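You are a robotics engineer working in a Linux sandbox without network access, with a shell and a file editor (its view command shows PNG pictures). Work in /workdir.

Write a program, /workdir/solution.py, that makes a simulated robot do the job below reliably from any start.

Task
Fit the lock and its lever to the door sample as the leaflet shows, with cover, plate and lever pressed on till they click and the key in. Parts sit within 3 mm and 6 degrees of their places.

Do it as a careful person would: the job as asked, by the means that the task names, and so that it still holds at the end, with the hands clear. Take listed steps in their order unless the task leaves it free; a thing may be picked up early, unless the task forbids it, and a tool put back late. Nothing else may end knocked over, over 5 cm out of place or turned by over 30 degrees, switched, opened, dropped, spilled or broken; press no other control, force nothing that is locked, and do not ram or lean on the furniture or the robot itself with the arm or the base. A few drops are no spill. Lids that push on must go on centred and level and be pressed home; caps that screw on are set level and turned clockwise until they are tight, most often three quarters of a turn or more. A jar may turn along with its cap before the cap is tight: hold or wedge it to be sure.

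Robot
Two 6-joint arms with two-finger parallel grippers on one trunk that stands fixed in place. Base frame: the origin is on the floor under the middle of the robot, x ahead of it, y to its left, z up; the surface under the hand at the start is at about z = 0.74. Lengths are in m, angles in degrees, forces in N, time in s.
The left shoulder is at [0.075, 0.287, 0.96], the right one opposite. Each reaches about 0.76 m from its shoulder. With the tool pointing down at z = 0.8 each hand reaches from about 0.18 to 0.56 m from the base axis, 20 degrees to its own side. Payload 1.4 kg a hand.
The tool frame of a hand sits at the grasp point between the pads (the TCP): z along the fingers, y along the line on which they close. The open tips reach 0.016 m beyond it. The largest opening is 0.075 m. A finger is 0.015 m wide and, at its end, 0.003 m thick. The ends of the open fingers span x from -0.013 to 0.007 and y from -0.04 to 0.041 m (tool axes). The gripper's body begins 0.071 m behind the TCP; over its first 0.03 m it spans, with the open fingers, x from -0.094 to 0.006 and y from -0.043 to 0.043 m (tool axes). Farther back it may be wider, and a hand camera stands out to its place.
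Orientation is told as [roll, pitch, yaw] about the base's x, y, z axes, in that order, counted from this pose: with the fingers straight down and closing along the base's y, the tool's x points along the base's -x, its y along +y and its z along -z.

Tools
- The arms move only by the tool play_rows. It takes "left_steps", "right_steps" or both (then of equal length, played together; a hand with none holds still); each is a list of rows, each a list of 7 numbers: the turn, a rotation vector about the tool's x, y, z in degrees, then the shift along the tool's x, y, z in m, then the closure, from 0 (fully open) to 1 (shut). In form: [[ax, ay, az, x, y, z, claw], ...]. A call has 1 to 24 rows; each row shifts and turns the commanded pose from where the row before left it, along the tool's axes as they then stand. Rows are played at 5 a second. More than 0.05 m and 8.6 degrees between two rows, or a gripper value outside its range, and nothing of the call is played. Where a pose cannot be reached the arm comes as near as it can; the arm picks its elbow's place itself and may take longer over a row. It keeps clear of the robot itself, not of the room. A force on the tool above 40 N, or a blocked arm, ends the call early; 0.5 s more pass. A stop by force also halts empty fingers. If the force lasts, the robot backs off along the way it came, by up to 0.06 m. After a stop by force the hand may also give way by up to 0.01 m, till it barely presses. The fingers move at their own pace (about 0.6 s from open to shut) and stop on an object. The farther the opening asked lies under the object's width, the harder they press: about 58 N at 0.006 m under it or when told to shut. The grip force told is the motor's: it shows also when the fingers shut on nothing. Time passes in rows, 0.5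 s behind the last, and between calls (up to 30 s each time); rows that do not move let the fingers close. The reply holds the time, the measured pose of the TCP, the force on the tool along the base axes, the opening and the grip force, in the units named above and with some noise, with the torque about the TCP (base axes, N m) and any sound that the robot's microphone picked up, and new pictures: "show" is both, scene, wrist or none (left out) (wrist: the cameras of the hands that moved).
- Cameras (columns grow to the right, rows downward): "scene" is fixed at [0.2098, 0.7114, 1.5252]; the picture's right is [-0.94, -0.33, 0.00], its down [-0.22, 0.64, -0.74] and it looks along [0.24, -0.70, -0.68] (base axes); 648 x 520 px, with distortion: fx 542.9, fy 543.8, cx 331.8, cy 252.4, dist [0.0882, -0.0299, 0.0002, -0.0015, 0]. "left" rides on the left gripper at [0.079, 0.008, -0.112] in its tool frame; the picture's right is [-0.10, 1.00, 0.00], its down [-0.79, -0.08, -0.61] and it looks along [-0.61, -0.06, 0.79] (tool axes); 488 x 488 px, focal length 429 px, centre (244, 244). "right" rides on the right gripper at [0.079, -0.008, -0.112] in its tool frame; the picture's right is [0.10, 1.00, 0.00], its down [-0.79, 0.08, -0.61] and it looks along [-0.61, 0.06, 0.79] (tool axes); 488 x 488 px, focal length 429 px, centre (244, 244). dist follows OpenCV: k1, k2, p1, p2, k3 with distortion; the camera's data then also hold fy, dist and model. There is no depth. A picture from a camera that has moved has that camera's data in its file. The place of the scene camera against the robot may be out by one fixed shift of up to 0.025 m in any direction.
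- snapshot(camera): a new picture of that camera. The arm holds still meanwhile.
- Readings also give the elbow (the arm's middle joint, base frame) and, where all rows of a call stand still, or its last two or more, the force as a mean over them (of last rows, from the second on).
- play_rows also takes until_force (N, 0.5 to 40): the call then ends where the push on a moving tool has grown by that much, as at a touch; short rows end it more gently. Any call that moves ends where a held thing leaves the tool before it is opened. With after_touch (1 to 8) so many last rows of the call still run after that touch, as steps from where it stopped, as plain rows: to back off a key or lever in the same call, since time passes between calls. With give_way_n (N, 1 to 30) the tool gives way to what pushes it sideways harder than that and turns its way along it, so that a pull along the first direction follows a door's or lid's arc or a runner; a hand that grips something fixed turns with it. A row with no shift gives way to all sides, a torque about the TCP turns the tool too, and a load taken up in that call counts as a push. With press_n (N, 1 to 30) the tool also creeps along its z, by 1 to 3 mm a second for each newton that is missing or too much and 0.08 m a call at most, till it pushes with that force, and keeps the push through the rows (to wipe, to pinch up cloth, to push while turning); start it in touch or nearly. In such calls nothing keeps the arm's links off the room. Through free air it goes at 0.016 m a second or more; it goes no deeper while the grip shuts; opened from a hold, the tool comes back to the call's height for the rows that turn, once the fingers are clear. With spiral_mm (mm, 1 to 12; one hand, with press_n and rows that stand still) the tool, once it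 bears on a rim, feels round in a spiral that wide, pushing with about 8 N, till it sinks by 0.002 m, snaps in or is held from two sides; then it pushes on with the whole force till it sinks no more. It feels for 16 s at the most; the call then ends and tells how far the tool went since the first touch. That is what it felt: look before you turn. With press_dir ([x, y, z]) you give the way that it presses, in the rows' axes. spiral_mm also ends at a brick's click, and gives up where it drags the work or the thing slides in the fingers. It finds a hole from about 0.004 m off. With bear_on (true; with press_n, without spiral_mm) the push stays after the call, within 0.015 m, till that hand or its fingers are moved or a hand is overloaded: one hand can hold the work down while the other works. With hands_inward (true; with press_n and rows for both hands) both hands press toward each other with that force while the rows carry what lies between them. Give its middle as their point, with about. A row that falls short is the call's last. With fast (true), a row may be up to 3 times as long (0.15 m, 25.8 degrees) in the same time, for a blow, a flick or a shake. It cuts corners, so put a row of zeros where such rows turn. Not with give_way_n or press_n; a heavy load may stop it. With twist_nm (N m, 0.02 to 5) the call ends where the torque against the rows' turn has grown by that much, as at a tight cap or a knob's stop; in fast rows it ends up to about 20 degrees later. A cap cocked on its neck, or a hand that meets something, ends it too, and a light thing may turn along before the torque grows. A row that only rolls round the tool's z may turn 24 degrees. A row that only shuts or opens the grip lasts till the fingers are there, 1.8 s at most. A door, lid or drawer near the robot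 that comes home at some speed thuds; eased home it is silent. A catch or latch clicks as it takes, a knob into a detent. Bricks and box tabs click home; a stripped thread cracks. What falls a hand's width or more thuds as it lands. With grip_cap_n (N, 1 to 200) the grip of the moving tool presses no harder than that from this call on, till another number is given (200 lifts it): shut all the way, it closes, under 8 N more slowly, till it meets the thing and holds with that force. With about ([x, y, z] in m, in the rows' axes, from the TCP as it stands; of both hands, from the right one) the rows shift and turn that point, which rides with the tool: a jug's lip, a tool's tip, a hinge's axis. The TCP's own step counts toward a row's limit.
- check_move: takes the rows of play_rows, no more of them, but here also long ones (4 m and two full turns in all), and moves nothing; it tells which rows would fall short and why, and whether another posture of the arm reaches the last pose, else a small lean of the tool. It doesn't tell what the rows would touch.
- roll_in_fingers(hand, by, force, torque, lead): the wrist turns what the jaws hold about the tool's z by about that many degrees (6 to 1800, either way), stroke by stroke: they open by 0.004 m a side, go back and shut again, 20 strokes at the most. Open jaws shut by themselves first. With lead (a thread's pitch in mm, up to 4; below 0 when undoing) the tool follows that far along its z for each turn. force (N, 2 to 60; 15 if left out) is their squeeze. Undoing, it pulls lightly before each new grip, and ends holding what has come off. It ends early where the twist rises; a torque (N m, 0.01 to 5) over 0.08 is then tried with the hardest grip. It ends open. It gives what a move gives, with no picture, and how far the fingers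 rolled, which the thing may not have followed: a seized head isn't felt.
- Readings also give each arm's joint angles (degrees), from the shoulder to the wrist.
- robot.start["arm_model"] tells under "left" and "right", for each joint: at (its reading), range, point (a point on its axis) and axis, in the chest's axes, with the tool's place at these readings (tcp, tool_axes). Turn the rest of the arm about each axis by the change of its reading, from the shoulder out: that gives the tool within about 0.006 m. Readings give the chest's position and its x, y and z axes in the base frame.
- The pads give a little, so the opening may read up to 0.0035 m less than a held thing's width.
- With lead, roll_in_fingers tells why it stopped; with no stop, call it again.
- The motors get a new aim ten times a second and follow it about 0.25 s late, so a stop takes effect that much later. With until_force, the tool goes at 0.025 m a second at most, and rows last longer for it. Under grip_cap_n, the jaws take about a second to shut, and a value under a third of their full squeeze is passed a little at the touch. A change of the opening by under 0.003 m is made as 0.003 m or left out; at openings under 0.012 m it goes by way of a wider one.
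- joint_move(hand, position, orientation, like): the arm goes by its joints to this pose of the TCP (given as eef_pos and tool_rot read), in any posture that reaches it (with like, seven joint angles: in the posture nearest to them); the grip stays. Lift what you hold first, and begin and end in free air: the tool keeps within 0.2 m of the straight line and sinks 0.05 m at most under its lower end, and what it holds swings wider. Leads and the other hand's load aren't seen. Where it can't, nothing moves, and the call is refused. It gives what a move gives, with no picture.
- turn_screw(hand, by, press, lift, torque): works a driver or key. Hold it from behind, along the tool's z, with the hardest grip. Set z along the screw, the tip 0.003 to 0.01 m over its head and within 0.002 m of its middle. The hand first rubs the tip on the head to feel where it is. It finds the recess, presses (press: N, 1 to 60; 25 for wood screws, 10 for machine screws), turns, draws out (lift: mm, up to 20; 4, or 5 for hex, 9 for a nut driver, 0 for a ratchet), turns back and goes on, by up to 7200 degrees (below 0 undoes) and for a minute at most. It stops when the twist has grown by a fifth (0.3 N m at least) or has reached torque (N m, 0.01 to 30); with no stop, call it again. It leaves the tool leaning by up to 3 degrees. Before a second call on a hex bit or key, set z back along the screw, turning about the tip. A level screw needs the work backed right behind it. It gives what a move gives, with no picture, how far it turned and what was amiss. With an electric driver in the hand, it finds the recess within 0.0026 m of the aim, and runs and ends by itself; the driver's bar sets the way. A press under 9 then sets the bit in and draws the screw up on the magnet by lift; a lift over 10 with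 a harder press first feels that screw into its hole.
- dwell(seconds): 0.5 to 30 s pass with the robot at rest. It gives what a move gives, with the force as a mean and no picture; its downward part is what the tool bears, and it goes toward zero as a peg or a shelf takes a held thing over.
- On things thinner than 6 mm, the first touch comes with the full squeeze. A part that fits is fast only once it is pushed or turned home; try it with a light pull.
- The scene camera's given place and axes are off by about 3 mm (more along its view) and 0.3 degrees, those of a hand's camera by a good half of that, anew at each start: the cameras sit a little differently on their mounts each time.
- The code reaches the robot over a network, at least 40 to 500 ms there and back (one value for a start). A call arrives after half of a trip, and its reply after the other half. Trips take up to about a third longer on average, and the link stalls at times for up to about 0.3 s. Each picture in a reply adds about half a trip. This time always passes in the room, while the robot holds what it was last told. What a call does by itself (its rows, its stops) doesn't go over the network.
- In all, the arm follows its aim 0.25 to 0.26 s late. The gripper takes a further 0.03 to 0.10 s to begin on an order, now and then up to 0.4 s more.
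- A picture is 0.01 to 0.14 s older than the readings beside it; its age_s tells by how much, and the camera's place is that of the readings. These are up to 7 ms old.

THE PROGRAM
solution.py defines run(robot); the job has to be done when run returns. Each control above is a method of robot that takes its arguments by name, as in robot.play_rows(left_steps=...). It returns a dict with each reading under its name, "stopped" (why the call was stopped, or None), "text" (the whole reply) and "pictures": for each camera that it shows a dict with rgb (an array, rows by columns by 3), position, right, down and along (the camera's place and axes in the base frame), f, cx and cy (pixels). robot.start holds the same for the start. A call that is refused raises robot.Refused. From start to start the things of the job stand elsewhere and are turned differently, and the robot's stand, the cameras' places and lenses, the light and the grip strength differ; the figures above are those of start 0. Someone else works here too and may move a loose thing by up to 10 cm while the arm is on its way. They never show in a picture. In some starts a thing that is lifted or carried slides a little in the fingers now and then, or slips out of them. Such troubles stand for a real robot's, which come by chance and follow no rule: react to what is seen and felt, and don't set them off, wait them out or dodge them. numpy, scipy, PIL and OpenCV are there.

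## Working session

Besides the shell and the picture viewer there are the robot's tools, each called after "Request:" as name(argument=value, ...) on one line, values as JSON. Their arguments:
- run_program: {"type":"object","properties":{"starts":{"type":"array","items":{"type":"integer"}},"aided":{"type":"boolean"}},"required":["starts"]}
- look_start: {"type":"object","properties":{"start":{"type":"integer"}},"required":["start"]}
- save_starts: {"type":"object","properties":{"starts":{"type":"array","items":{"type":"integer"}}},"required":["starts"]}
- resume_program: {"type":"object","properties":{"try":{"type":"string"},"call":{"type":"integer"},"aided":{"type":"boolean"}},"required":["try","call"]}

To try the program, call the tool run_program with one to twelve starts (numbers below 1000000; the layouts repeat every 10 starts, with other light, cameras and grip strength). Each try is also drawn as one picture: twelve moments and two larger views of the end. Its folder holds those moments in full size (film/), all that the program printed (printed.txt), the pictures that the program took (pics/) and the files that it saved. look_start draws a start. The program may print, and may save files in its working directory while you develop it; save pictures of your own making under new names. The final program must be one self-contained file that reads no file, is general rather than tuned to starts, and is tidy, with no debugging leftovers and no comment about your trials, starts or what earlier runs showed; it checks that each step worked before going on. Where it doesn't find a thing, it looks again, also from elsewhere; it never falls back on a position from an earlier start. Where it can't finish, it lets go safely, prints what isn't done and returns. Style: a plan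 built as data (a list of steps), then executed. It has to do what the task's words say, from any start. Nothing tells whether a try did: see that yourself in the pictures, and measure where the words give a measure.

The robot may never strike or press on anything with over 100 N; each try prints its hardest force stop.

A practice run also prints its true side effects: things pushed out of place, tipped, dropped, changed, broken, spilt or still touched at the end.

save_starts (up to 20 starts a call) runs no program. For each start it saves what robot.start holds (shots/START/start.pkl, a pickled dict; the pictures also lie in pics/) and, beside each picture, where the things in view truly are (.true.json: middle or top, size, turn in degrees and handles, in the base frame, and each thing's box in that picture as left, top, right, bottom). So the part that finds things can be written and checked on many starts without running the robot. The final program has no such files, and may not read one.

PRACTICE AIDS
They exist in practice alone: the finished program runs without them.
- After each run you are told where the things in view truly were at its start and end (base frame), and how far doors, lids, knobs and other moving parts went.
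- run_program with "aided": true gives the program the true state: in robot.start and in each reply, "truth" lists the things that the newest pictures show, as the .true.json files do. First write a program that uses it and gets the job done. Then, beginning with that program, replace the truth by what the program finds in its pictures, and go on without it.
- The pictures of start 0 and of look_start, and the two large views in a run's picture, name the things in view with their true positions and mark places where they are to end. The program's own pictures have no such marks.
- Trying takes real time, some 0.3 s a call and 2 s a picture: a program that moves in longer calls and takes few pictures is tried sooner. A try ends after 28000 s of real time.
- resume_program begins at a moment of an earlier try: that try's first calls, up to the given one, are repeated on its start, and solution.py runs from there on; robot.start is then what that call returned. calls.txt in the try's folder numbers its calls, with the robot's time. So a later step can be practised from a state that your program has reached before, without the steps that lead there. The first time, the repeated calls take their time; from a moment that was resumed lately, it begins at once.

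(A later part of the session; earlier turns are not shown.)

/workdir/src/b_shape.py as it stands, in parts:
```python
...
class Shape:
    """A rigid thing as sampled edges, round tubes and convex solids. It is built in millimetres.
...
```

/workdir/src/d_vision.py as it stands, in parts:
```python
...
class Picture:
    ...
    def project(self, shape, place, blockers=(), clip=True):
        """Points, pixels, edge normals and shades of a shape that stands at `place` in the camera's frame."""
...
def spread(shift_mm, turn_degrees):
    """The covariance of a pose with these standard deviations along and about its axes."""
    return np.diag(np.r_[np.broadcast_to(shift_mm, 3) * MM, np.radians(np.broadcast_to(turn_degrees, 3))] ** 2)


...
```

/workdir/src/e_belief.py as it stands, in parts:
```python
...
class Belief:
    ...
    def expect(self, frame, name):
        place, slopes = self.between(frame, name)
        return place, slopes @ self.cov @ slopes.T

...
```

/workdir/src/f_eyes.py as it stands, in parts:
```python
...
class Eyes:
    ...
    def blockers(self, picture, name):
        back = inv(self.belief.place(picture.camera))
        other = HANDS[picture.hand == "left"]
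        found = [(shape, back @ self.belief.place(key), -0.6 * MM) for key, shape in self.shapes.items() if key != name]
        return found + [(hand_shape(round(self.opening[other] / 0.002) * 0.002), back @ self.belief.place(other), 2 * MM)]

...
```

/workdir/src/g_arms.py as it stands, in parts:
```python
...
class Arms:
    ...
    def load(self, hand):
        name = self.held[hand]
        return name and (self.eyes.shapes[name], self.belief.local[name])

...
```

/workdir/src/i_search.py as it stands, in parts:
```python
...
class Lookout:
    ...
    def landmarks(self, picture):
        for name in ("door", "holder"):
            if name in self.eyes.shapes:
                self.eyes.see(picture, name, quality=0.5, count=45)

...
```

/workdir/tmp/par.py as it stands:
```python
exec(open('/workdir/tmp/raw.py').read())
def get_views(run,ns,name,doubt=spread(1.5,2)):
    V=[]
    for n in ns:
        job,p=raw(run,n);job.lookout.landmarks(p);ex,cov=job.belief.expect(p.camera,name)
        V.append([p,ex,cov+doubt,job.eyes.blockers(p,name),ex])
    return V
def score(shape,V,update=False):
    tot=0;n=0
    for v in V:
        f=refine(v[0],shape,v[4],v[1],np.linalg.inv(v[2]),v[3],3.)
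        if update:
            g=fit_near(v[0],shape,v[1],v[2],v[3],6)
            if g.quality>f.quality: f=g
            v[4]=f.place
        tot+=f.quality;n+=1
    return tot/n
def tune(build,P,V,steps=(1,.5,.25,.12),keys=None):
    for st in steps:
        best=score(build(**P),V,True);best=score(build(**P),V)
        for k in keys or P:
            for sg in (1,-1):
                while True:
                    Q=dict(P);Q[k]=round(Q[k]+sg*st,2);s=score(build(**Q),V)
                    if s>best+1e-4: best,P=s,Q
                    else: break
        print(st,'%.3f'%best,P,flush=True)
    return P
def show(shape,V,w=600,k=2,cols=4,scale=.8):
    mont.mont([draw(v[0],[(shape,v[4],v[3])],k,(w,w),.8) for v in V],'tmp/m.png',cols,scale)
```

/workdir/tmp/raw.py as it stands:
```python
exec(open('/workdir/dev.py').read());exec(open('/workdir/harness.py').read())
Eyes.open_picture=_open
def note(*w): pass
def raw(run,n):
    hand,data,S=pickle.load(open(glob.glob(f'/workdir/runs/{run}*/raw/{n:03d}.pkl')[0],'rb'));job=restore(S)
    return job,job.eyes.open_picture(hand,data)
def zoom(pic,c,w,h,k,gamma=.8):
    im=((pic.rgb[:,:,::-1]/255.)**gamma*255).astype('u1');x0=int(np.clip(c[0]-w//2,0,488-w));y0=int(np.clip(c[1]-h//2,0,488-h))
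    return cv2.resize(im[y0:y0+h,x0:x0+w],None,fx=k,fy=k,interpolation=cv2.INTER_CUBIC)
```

View /workdir/tmp/m.png

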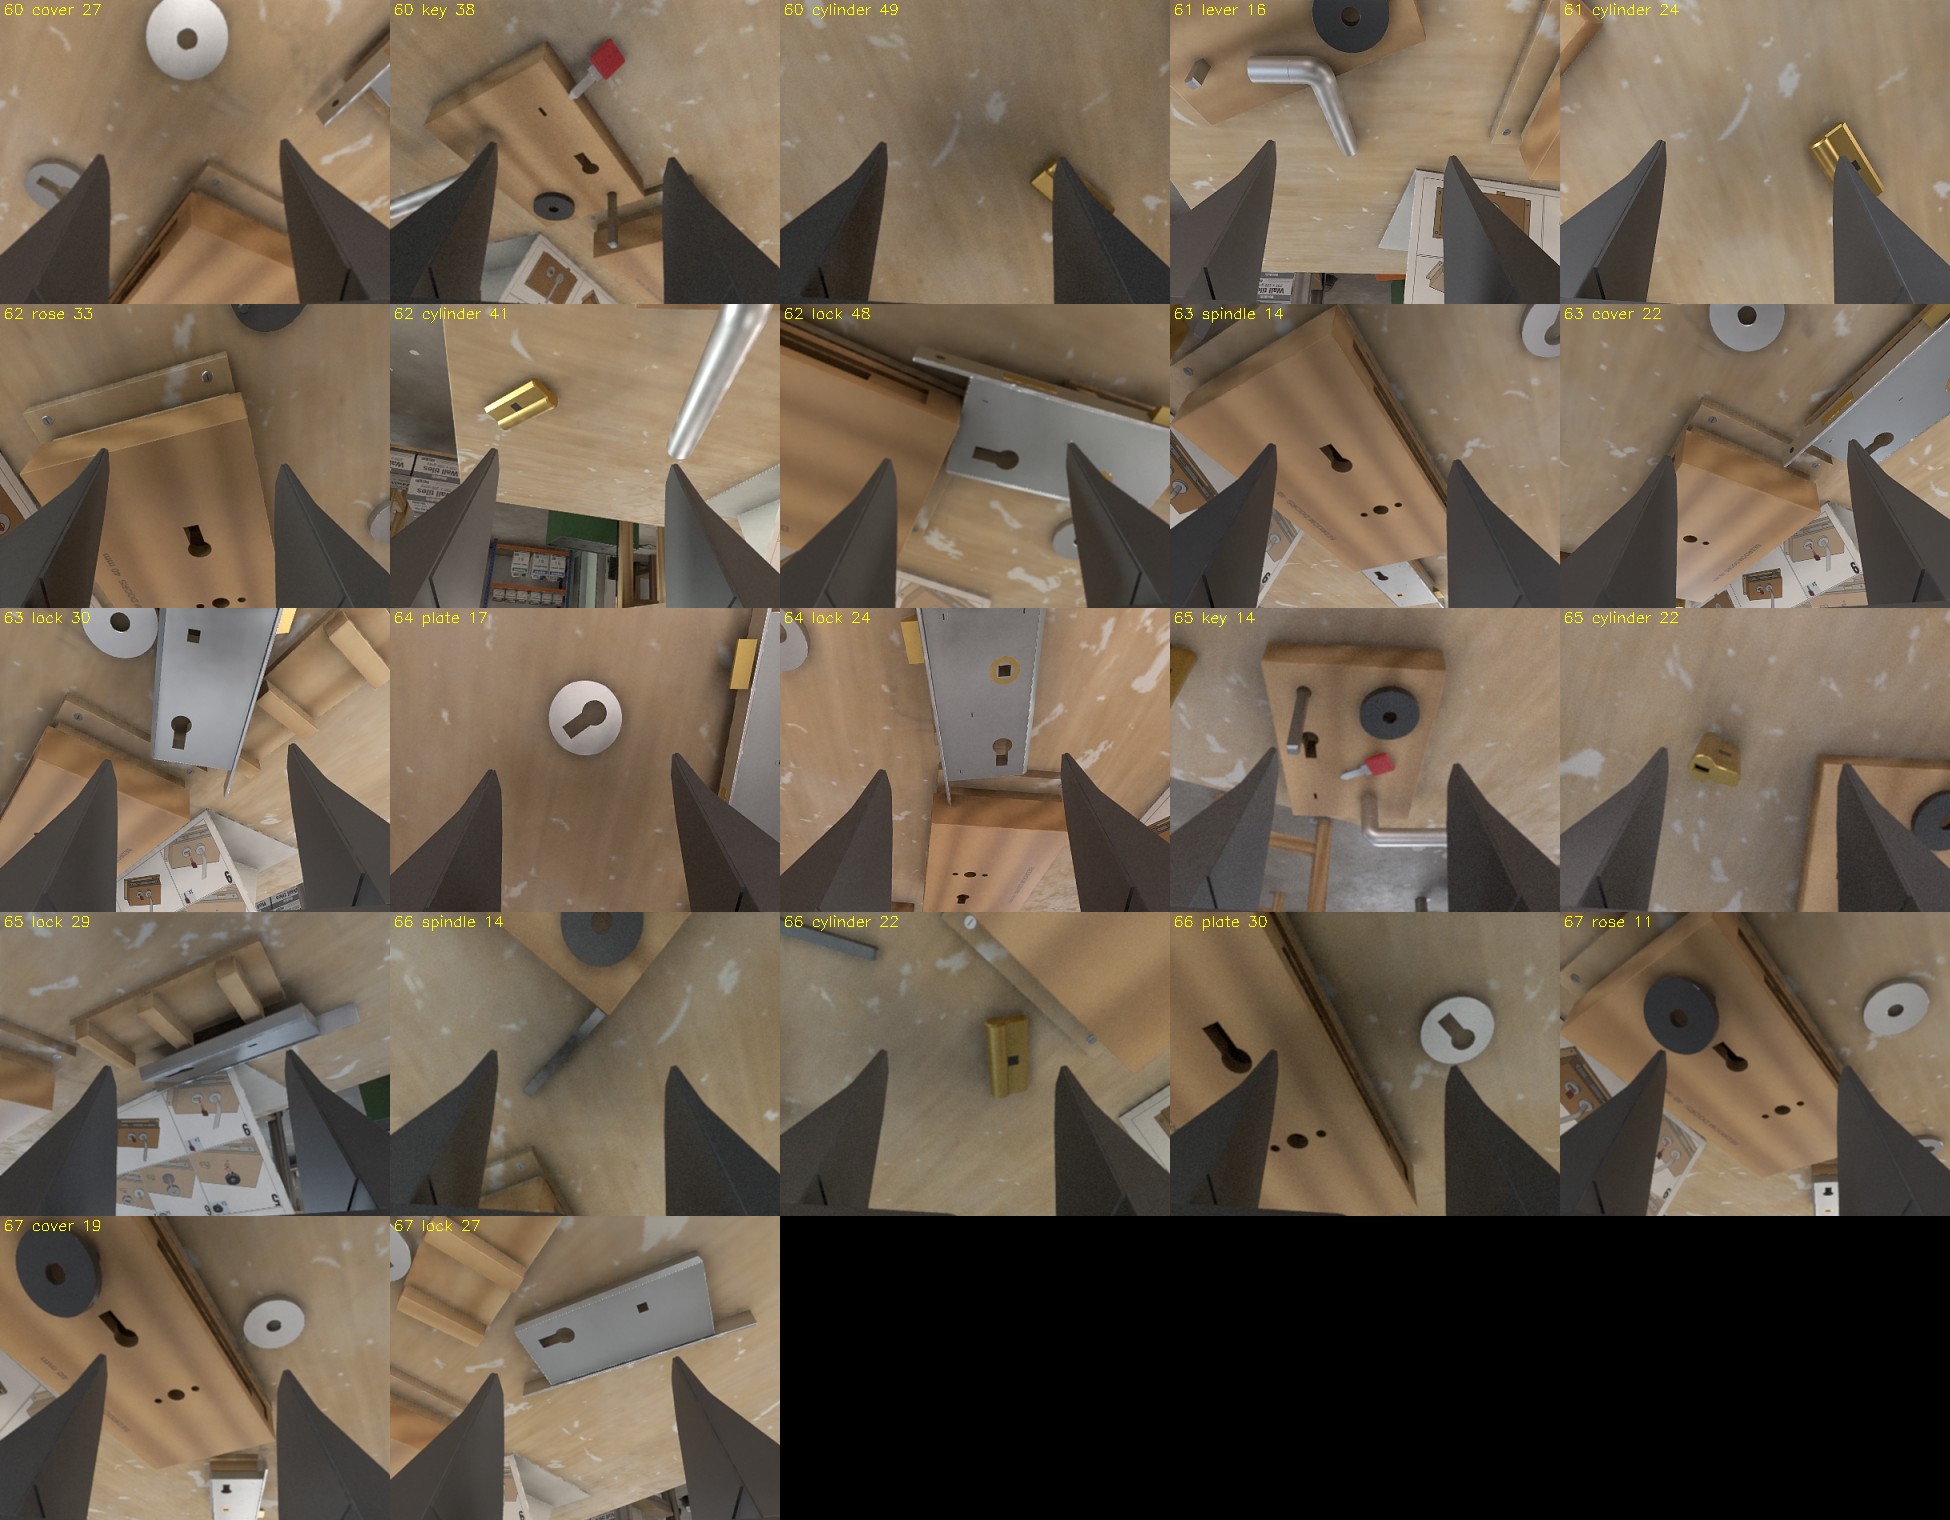

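```bash
cd /workdir; cat > tmp/p4.py <<'E'
exec(open('/workdir/tmp/par.py').read())
# rest
V=[]
def views(run,ns,name):
    V=[]
    for n in ns:
        job,p=raw(run,n);job.lookout.landmarks(p);ex,cov=job.belief.expect(p.camera,name)
        job.eyes.shapes.pop('rest',None);V.append([p,ex,cov+spread((3,3,.5),(.3,.3,1.5)),job.eyes.blockers(p,name),ex])
    return V
def rest(x0,x1,y0,y1,zb,r0,r1,w,ya,yb,yc):
    s=Shape();s.box((x0,y0,-31),(x1,y1,zb),step=5)
    for y in (ya,yb,yc): s.box((r0,y-w,zb),(r1,y+w,-7.2),step=3,without=('-z',))
    return s
V=views('040_start65',(29,30,31,32),'rest')+views('040_start67',(),'rest')
for d in ('039_start55','039_start53','038_start45','039_start58'):
    for f in sorted(glob.glob('runs/%s/raw/*.pkl'%d))[18:]:
        hand,data,S=pickle.load(open(f,'rb'))
        if hand=='left' and S['b']['parent']['lock']=='door':
            v=views(d,[int(f[-7:-4])],'rest')[0];n=len(v[0].project(rest(-47,25,-120,60,-23,-40,18,6,-105,-30,45),v[1],v[3])[0])
            if n>120: V.append(v);print(d,f[-7:-4],n)
V=V[:12];pickle.dump([(v[1],) for v in V],open('tmp/x.pkl','wb'))
P=dict(x0=-47,x1=25,y0=-120,y1=60,zb=-23,r0=-40,r1=18,w=6,ya=-105,yb=-30,yc=45)
show(rest(**P),V[:8],700,2,4,.65)
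E
python tmp/p4.py
```

```text
039_start55 042 277
039_start55 043 130
039_start55 045 130
039_start53 042 205
039_start53 043 139
038_start45 042 290
038_start45 045 126
```

View /workdir/tmp/m.png

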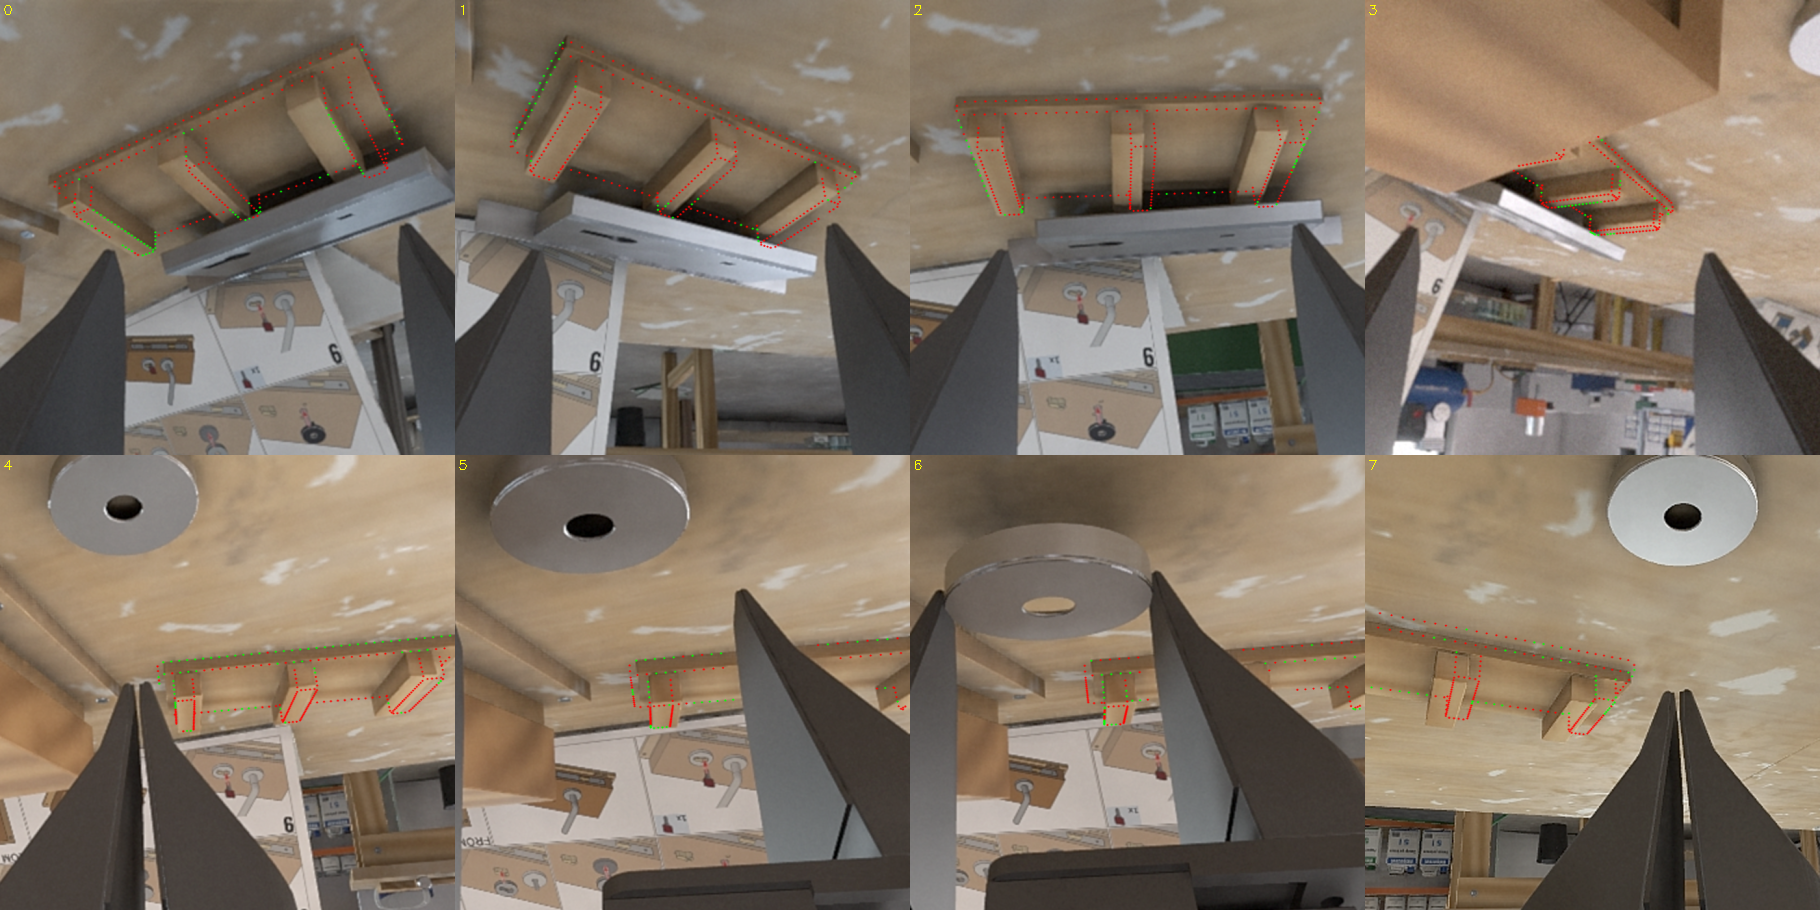

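```bash
cd /workdir && ls && wc -l src/*.py && cat build.py && cat head.txt && cat src/z_main.py
```

```text
__pycache__
build.py
dev.py
harness.py
head.txt
kin.py
mont.py
pics
plot.py
resume.txt
resume_full.txt
runs
shots
solution.py
src
start0
tmp
    86 src/a_geom.py
   166 src/b_shape.py
   208 src/c_models.py
   212 src/d_vision.py
   203 src/e_belief.py
   127 src/f_eyes.py
   294 src/g_arms.py
    91 src/h_parts.py
   159 src/i_search.py
   130 src/j_plan.py
   377 src/k_job.py
    29 src/z_main.py
  2082 total
import glob,re,ast
s=open('/workdir/head.txt').read()+''.join(open(f).read() for f in sorted(glob.glob('/workdir/src/*.py')))
s=re.sub(r'\n\ndef (note|mark)\(\*what\):\n    pass\n','',s)
s=re.sub(r'(?m)^ *(note|mark)\(.*\n','',s)
s=re.sub(r' as trouble:\n(?!.*trouble)',':\n',s)
ast.parse(s);open('/workdir/solution.py','w').write(s)
print(len(s.splitlines()),'lines; longest',max(map(len,s.splitlines())))
"""Fits a mortise lock, its cylinder, spindle, rose, cover, keyhole plate, lever and key to a door sample.

The things are found by drawing their shapes onto the hand cameras' pictures. A Kalman filter keeps
their poses together with the arms' errors. The steps of the job are listed in PLAN at the end.
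"""



# ---------------------------------------------------------------- the plan

PLAN = [
    ("survey", "holder", "lock", "cylinder", "plate", "cover"),
    ("fit", "lock"),
    ("fit", "cylinder"),
    ("fit", "spindle"),
    ("fit", "rose"),
    ("fit", "cover"),
    ("fit", "plate"),
    ("fit", "lever"),
    ("fit", "key"),
    ("withdraw",),
]


def run(robot):
    fitter = Fitter(robot)
    for number, (action, *things) in enumerate(PLAN):
        try:
            getattr(fitter, action)(*things)
        except (Setback, robot.Refused) as trouble:
            print("Stopped: %s." % trouble)
            print("Not done: %s." % "; ".join(" ".join(step) for step in PLAN[number:]))
            fitter.give_up(robot.Refused)
            return
    print("The lock and its lever are fitted and the key is in.")
```

```bash
cd /workdir && cat src/a_geom.py src/b_shape.py src/c_models.py
```

```text
from copy import copy
from functools import lru_cache
from itertools import combinations, islice, product

import numpy as np
import cv2
from scipy.spatial import ConvexHull
from scipy.spatial.transform import Rotation

MM = 0.001
X, Y, Z = np.eye(3)


# ---------------------------------------------------------------- poses

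def unit(v):
    v = np.asarray(v, float)
    return v / np.linalg.norm(v, axis=-1, keepdims=True)


def rot(vector):
    """The rotation matrix of a rotation vector in radians."""
    return cv2.Rodrigues(np.asarray(vector, float))[0]


def turn(axis, degrees):
    return rot(np.asarray(axis, float) * np.radians(degrees))


def rotvec(matrix):
    return Rotation.from_matrix(matrix[:3, :3]).as_rotvec()


def pose(place=(0, 0, 0), axes=None):
    result = np.eye(4)
    result[:3, 3] = place
    if axes is not None:
        result[:3, :3] = axes
    return result


def flat(x, y, z, yaw):
    return pose((x, y, z), turn(Z, yaw))


def inv(a):
    return pose(-a[:3, :3].T @ a[:3, 3], a[:3, :3].T)


def carry(a, points):
    return np.asarray(points, float) @ a[:3, :3].T + a[:3, 3]


def nudge(six):
    """The pose of a small shift (first three) and turn (last three)."""
    return pose(six[:3], rot(six[3:6]))


def six_of(a):
    return np.r_[a[:3, 3], rotvec(a)]


def yaw_of(a):
    return np.degrees(np.arctan2(a[1, 0] - a[0, 1], a[0, 0] + a[1, 1]))


def tilt_of(a):
    return np.degrees(np.arccos(np.clip(a[2, 2], -1, 1)))


def wrap(degrees, period=360.0):
    return (degrees + period / 2) % period - period / 2


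def shifted(a, by):
    return pose(a[:3, 3] + by, a[:3, :3])


def about(point, axes):
    """The pose that turns round a point given in millimetres."""
    return pose((np.eye(3) - axes) @ point * MM, axes)


def apart(a, b):
    """The distance and the angle in degrees between two poses."""
    return np.linalg.norm(a[:3, 3] - b[:3, 3]), np.degrees(np.linalg.norm(rotvec(inv(a) @ b)))


# ---------------------------------------------------------------- shapes

class Shape:
    """A rigid thing as sampled edges, round tubes and convex solids. It is built in millimetres.

    An edge sample holds its place, its direction, the normals of the two faces that meet there,
    a shade (1 where the inner side of a hole's rim is to be the darker one) and its rounding.
    """

    def __init__(self):
        self.edges = np.zeros((0, 14))
        self.rounding = 0.0
        self.tubes = np.zeros((0, 7))
        self.solids = []
        self.cloud = np.zeros((0, 3))

    def samples(self, places, directions, first, second, shade=0):
        count = len(places)
        columns = [np.broadcast_to(v, (count, 3)) for v in (np.asarray(places) * MM, directions, first, second)]
        self.edges = np.vstack([self.edges, np.hstack(columns + [np.tile((shade, self.rounding * MM), (count, 1))])])

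    def line(self, a, b, first, second=None, step=3.0, shade=0):
        a, b = np.array(a, float), np.array(b, float)
        count = max(2, int(np.linalg.norm(b - a) / step + 0.37))
        share = (np.arange(count) + 0.75) / (count + 0.5)
        self.samples(a + share[:, None] * (b - a), unit(b - a), first, first if second is None else second, shade)

    def arc(self, centre, radius, face, wall=False, span=(0, 360), step=2.0, shade=0):
        """A circle in a face that looks along x or z."""
        count = max(10, int(np.radians(span[1] - span[0]) * radius / step + 0.37))
        angles = np.radians(span[0] + (np.arange(count)[:, None] + 0.5) / count * (span[1] - span[0]))
        out = np.cos(angles) * np.cross(Y, np.abs(face)) + np.sin(angles) * Y
        self.samples(centre + radius * out, np.cross(face, out), face, out if wall else face, shade)

    def rim(self, points, face, step=3.0, shade=0, closed=True):
        """The rim of a hole or mark in a face, counter-clockwise as seen from outside."""
        for a, b in list(zip(points, points[1:] + points[:1]))[:None if closed else -1]:
            self.line(a, b, face, step=step, shade=shade)

    def keyhole(self, centre, radius, half_width, length, shade=1, step=1.5):
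        """The rim of a cylinder's profile: a round end at the centre and a blade toward -y."""
        half = np.arcsin(half_width / radius)
        root = -radius * np.cos(half)
        self.arc(centre, radius, Z, span=(np.degrees(half) - 90, 270 - np.degrees(half)), step=step, shade=shade)
        outline = [(-half_width, root, 0), (-half_width, -length, 0), (half_width, -length, 0), (half_width, root, 0)]
        self.rim([np.add(centre, p) for p in outline], Z, step, shade, closed=False)

    def solid(self, points):
        points = np.array(points, float) * MM
        hull = ConvexHull(points)
        self.solids.append(hull.equations[np.unique(hull.equations.round(6), axis=0, return_index=True)[1]])
        ends = points[hull.simplices], points[np.roll(hull.simplices, 1, axis=1)]
        cloud = np.linspace(*ends, 2 + int(np.ptp(points, axis=0).max() / 0.005)).reshape(-1, 3)
        cells = np.unique(np.round(cloud / 0.006).astype(int) @ (1, 1000, 1000000), return_index=True)[1]
        self.cloud = np.vstack([self.cloud, points, cloud[cells]])
        self.low, self.high = self.cloud.min(0), self.cloud.max(0)
        self.middle, self.radius = (self.low + self.high) / 2, np.linalg.norm(self.high - self.low) / 2

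    def block(self, low, high):
        self.solid([(x, y, z) for x in (low[0], high[0]) for y in (low[1], high[1]) for z in (low[2], high[2])])

    def box(self, low, high, step=3.0, without=()):
        """A box with its edges, but for those that border on the faces named, as '-z'."""
        ends = np.array([low, high], float)
        for k in range(3):
            i, j = (k + 1) % 3, (k + 2) % 3
            for u in (0, 1):
                for v in (0, 1):
                    if "-+"[u] + "xyz"[i] in without or "-+"[v] + "xyz"[j] in without:
                        continue
                    a, b = ends.copy()
                    a[i] = b[i] = ends[u, i]
                    a[j] = b[j] = ends[v, j]
                    self.line(a, b, np.eye(3)[i] * (2 * u - 1), np.eye(3)[j] * (2 * v - 1), step)
        self.block(low, high)

    def prism(self, corners, length, step):
        """An open run of corners, counter-clockwise round the vector `length`, drawn out along it."""
        corners, axis = np.array(corners, float), unit(length)
        normals = list(unit(np.cross(np.diff(corners, axis=0), axis)))
        for a, b, normal in zip(corners, corners[1:], normals):
            self.line(a, b, -axis, normal, 1.5)
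            self.line(a + length, b + length, axis, normal, 1.5)
        for corner, first, second in zip(corners, normals[:1] + normals, normals + normals[-1:]):
            self.line(corner, corner + length, first, second, step)
        self.solid(np.vstack([corners, corners + length]))

    def rod(self, a, b, radius, step=2.0, outline=True):
        a, b = np.array(a, float), np.array(b, float)
        axis = unit(b - a)
        u = unit(np.cross(axis, Y if abs(axis[1]) < 0.9 else X))
        angles = np.arange(20)[:, None] * np.pi / 10
        ring = radius * (np.cos(angles) * u + np.sin(angles) * np.cross(axis, u))
        self.solid(np.vstack([a + ring, b + ring]))
        if outline:
            self.outline(a, b, radius, step)

    def outline(self, a, b, radius, step):
        count = max(3, int(np.linalg.norm(b - a) / step + 0.37))
        share = (np.arange(count)[:, None] + 0.75) / (count + 0.5)
        self.tube(a + share * (b - a), np.tile(unit(b - a), (count, 1)), radius)

    def tube(self, middles, axes, radius):
        self.tubes = np.vstack([self.tubes, np.c_[middles * MM, axes, np.full(len(middles), radius * MM)]])

    def disc(self, radius, height, rounding=0.0, step=2.5):
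        """A disc that hangs below the origin, with a rounded upper edge."""
        self.rounding = rounding
        self.arc((0, 0, 0), radius, Z, wall=True, step=step)
        self.rounding = 0.0
        self.arc((0, 0, -height), radius, -Z, wall=True, step=step)
        self.rod((0, 0, -height), (0, 0, -rounding), radius)

    def unshaded(self):
        """A copy whose holes may look light or dark."""
        other = copy(self)
        other.edges = self.edges * (np.arange(14) != 12)
        return other

    def seen_from(self, eye):
        """Places, directions and shades of the edges and outlines that face the eye."""
        places, directions, first, second = self.edges[:, :12].reshape(-1, 4, 3).transpose(1, 0, 2)
        sight = unit(eye - places)
        a, b = (sight * first).sum(1)[:, None], (sight * second).sum(1)[:, None]
        normals = np.where(a * b < 0, np.abs(b) * first + np.abs(a) * second, first + 0.35 * second)
        sharp = (first * second).sum(1, keepdims=True) > 0.5
        places = places + np.where(sharp, 0, self.edges[:, 13:] * (unit(normals) - first - second))
        parts = [np.c_[places, directions, self.edges[:, 12]][np.maximum(a, b)[:, 0] > 0.03]]
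        middles, axes, radii = np.split(self.tubes, (3, 6), axis=1)
        across = np.cross(np.cross(axes, eye - middles), axes)
        ratio = np.minimum(radii / np.linalg.norm(across, axis=1, keepdims=True), 1)
        for side in (-1, 1):
            out = ratio * unit(across) + side * np.sqrt(1 - ratio ** 2) * np.cross(axes, unit(across))
            parts.append(np.c_[middles + radii * out, axes, 0 * radii][ratio[:, 0] < 0.9])
        return np.vstack(parts)

    def hides(self, points, eye, grow=-0.15 * MM):
        """Which of the points lie behind or in this shape, as seen from the eye."""
        hidden = np.zeros(len(points), bool)
        for planes in self.solids:
            at_point = points @ planes[:, :3].T + planes[:, 3] - grow
            at_eye = planes[:, :3] @ eye + planes[:, 3] - grow
            with np.errstate(divide="ignore", invalid="ignore"):
                share = at_point / (at_point - at_eye)
            enters = np.where((at_point > 0) & (at_eye <= 0), share, 0).max(1)
            leaves = np.where((at_point <= 0) & (at_eye > 0), share, 1).min(1)
            hidden |= ~((at_point > 0) & (at_eye > 0)).any(1) & (enters < leaves)
        return hidden

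    def distance(self, points, limit):
        """How far the nearest of the points is from this shape, or the limit if that is less."""
        near = points[((points > self.low - limit) & (points < self.high + limit)).all(1)]
        if not len(near):
            return limit
        return min(limit, *((near @ planes[:, :3].T + planes[:, 3]).max(1).min() for planes in self.solids))


def gap(first, first_place, second, second_place, limit=0.03):
    """The room between two shapes, up to a limit; below 0 where they overlap."""
    between = inv(first_place) @ second_place
    if np.linalg.norm(carry(between, second.middle) - first.middle) > first.radius + second.radius + limit:
        return limit
    room = first.distance(carry(between, second.cloud), limit)
    return min(room, second.distance(carry(inv(between), first.cloud), limit))


# ---------------------------------------------------------------- the things of the job
# All share the axes of the door sample: x into the door from its edge, y from the keyhole
# toward the spindle, z up.

def door_shape():
    """Origin: the middle of the spindle hole in the upper face."""
    s = Shape()
    s.rounding = 0.8
    s.box((-55.05, -170, -39.8), (95, 110, -0.1), step=6)
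    s.arc((0, 0, 0), 7.55, Z, shade=1, step=1.5)
    for x in (-19, 19):
        s.arc((x, 0, 0), 3.4, Z, shade=1, step=1.5)
    s.keyhole((0, -72, 0), 8.9, 5.5, 25.05)
    s.rim([(-55, 88.3, -30.3), (-55, -148.2, -30.3), (-55, -148.2, -9.6), (-55, 88.3, -9.6)], -X, 6)
    return s


def stand_shape():
    """The blocks and the base plate under the door sample, in the door's frame."""
    s = Shape()
    s.block((-60, -192, -66), (99, 133, -58))
    s.block((-55, -169, -58), (94, 110, -40))
    return s


def rest_shape():
    """The lock's rest, in the frame of the lock that lies on it."""
    s = Shape()
    s.block((-47, -120, -31), (25, 60, -7.3))
    return s


def mortise_shape():
    """The mouth of the empty mortise, in the door's frame."""
    s = Shape()
    s.rim([(-51.8, 53, -12.4), (-51.8, 53, -27.5), (-51.8, -113, -27.5), (-51.8, -113, -12.4)],
          -X, 4, shade=1, closed=False)
    return s


def door_with_mortise():
    s = door_shape()
    s.edges = np.vstack([s.edges, mortise_shape().edges])
    s.solids.pop()
    s.block((-51.8, -169.7, -39.5), (94.7, 109.7, -0.2))
    s.block((-55, -169.7, -9.6), (-51.8, 109.7, -0.2))
    s.block((-55, -169.7, -39.5), (-51.8, 109.7, -30.3))
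    return s


def lock_shape():
    """Origin: the middle of the square hole, halfway through the case."""
    s = Shape()
    s.box((-55, -147.5, -9.8), (-52, 87.5, 9.8), step=5)
    s.box((-52, -112.3, -7), (24.7, 52.3, 7), step=4, without=("-x",))
    s.keyhole((0, -72, 7), 8.9, 5.4, 24.9)
    s.arc((0, 0, 7), 10.6, Z)
    s.rim([(-4.2, -4.2, 7), (4.2, -4.2, 7), (4.2, 4.2, 7), (-4.2, 4.2, 7)], Z, 2, shade=1)
    s.rim([(-55.2, -59, -4.5), (-55.2, -94, -4.5), (-55.2, -94, 4.5), (-55.2, -59, 4.5)], -X, 2.5)
    latch = [(-55, -5.5), (-66, 2.8), (-66, 5.5), (-55, 5.5)]
    s.prism([(x, 10, z) for x, z in latch], 28 * Y, 2.0)
    for y in (73.7, -133.7):
        s.arc((-55.1, y, 0), 2.8, -X, shade=1)
    return s


def holder_shape():
    """Origin: the middle of the upper face."""
    s = Shape()
    s.box((-70, -100, -29.5), (69.5, 99.7, 0), step=5)
    s.keyhole((-40, 25, 0), 9.1, 5.6, 25.2)
    return s


def cylinder_shape():
    """Origin: the mouth of the keyway."""
    s = Shape()
    blade = [(-5, -6.9), (-5, -21.5), (-2, -24.5), (2, -24.5), (5, -21.5), (5, -6.9)]
    s.prism([(x, y, -65.4) for x, y in blade], 65.4 * Z, 4)
    for z, face in ((0, Z), (-65.4, -Z)):
        s.arc((0, 0, z), 8.5, face, wall=True, span=(-54, 234), step=1.5)
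    s.rod((0, 0, -65.4), (0, 0, 0), 8.5, step=3)
    s.rim([(-2.1, -5.3, 0), (2.1, -5.3, 0), (2.1, 5.3, 0), (-2.1, 5.3, 0)], Z, 1.5)
    cam = [(-6.9, -28.8), (-16, -28.8), (-16, -37.6), (-6.9, -37.6)]
    for side in (-1, 1):
        s.rim([(5.05 * side, y, z) for y, z in cam[::side]], side * X, 1.5, shade=1)
    return s


def spindle_shape():
    """Origin: the middle of the upper end."""
    s = Shape()
    s.box((-4, -4, -90.3), (4, 4, -1.7), step=2.5, without=("-z", "+z"))
    for end, shoulder, face in ((0, -1.7, Z), (-92, -90.3, -Z)):
        for k in range(4):
            out, along = turn(Z, 90 * k)[:, :2].T
            s.line(4 * (out - along) + shoulder * Z, 4 * (out + along) + shoulder * Z, out, unit(out + face), 1.5)
            s.line(2.6 * (out - along) + end * Z, 2.6 * (out + along) + end * Z, face, unit(out + face), 1.5)
    return s


def rose_shape():
    """Origin: the middle of the upper face."""
    s = Shape()
    s.disc(24.9, 7.8)
    s.arc((0, 0, 0), 6.2, Z, step=1.5)
    for x in (-19, 19):
        s.rod((x, 0, -17), (x, 0, -7.8), 3, step=1.2)
    return s


def cover_shape():
    """Origin: the middle of the upper face."""
    s = Shape()
    s.disc(27, 8.9, 1.0)
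    s.arc((0, 0, 0), 6.3, Z, shade=1, step=1.3)
    return s


def plate_shape():
    """Origin: the middle of the upper face."""
    s = Shape()
    s.disc(27, 8.9, 1.0)
    s.keyhole((0, 8.1, 0), 9, 5.5, 25.2)
    return s


def lever_shape():
    """Origin: the mouth of the socket."""
    s = Shape()
    s.arc((0, 0, 0), 9.5, -Z, wall=True, step=1.0)
    s.rod((0, 0, 0), (0, 0, 40.4), 9.5)
    angles = np.radians(np.arange(0, 360, 9))[:, None]
    out = np.cos(angles) * X + np.sin(angles) * Y
    s.samples(9.5 * out + 30.3 * Z, np.cross(Z, out), out, out)
    angles = np.radians(np.arange(7.5, 90, 15))[:, None]
    s.tube((10, 0, 40.4) + 10 * (np.sin(angles) * Z - np.cos(angles) * X), np.cos(angles) * Z + np.sin(angles) * X, 9.5)
    s.solid([(x, y, z) for y in (-7, 7) for x, z in ((-5, 40), (5, 40), (10, 45), (10, 55), (0, 49))])
    s.rod((10, 0, 50.4), (122.2, 0, 50.4), 9.5, step=4)
    s.arc((122.2, 0, 50.4), 9.5, X, wall=True, step=1.0)
    return s


def key_shape():
    """Origin: the middle of the head's upper edge."""
    s = Shape()
    corners = np.array(list(product((-0.65, 0.65), (-10.25, 10.25), (-21.6, -2.1))))
    for a, b in combinations(corners, 2):
        if np.count_nonzero(a - b) == 1:
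            s.outline(a, b, 2.2, 1.3)
    s.solid((corners[:, None] + 2.2 * unit([v for v in product((-1, 0, 1), repeat=3) if any(v)])).reshape(-1, 3))
    half = [(1.2, 7, -23.8), (1.2, 7, -30), (1.2, 4.3, -30), (1.2, 4.3, -51.3), (0.5, 1.5, -56)]
    blade = np.array(half + [(x, -y, z) for x, y, z in half[::-1]])
    for a, b in zip(blade, blade[1:]):
        for side in (-1, 1):
            s.line(a * (side, 1, 1), b * (side, 1, 1), side * X, unit(np.cross(X, b - a)), 1.3)
    s.block((-1.2, -7, -30), (1.2, 7, -23.8))
    s.solid(np.vstack([blade[2:8], blade[2:8] * (-1, 1, 1)]))
    return s


def finger_shape(opening, tips=True):
    """The fingers and the gripper's body in the tool frame, with edges near the tips."""
    s = Shape()
    for side in (-1, 1):
        def at(x, out, z):
            return x, side * (opening / MM / 2 + out), z
        s.line(at(7.05, 3.05, 13.2), at(7.05, 6.7, -7.3), X, step=1.5)
        s.line(at(7.3, 7.75, -13.3), at(7.3, 15.7, -32.3), X, step=1.5)
        s.line(at(6, 0.6, 16.1), at(6, 2.0, 16.1), X, step=0.5)
        s.line(at(3, 0, 14.45), at(-2, 0, 14.45), -side * Y, step=1.2)
        s.line(at(-9, 0, 10.2), at(-36.2, 1.2, -21.3), -side * Y, step=3)
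        waist = [at(-26, 0, -10), at(7, 0, -10), at(-26, 3, -10), at(7, 7.3, -10)]
        if tips:
            s.solid(waist + [at(7, 0, 16), at(-5, 0, 15), at(7, 2.6, 16), at(-5, 2.6, 15)])
        s.solid(waist + [at(7, 22, -47), at(7, 24, -66), at(7, 0, -66), at(-76, 0, -66), at(-76, 24, -66)])
        s.solid([at(x, out, z) for out in (0, 24) for x, z in ((-55, -48), (-94, -60), (-94, -72), (-55, -72))])
    s.block((-94, -43, -101), (9, 43, -64))
    return s


@lru_cache(maxsize=64)
def hand_shape(opening, tips=True):
    """The gripper with its camera and wrist, in the tool frame."""
    s = finger_shape(opening, tips)
    s.solid([(x, y, z) for y in (-22, 22) for x, z in ((89, -102), (67, -119), (84, -141), (106, -124))])
    s.rod((-12, 0, -138), (80, 0, -124), 14, outline=False)
    s.rod((-44, 0, -200), (-44, 0, -101), 33, outline=False)
    return s


@lru_cache(maxsize=64)
def forearm_shape():
    """Origin: the wrist's pitch joint; z runs toward the elbow."""
    s = Shape()
    s.rod((0, 0, -35), (0, 0, 250), 40, outline=False)
    return s


@lru_cache(maxsize=1)
def platform_shape():
    """The robot's own platform and post in the base frame, with the margin that the robot keeps."""
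    s = Shape()
    s.solid([(x, y, z) for y in (-480, 480) for x, z in ((60, 843), (166, 843), (166, 878), (152, 893), (60, 893))])
    s.block((-80, -50, 900), (20, 50, 1400))
    return s
```

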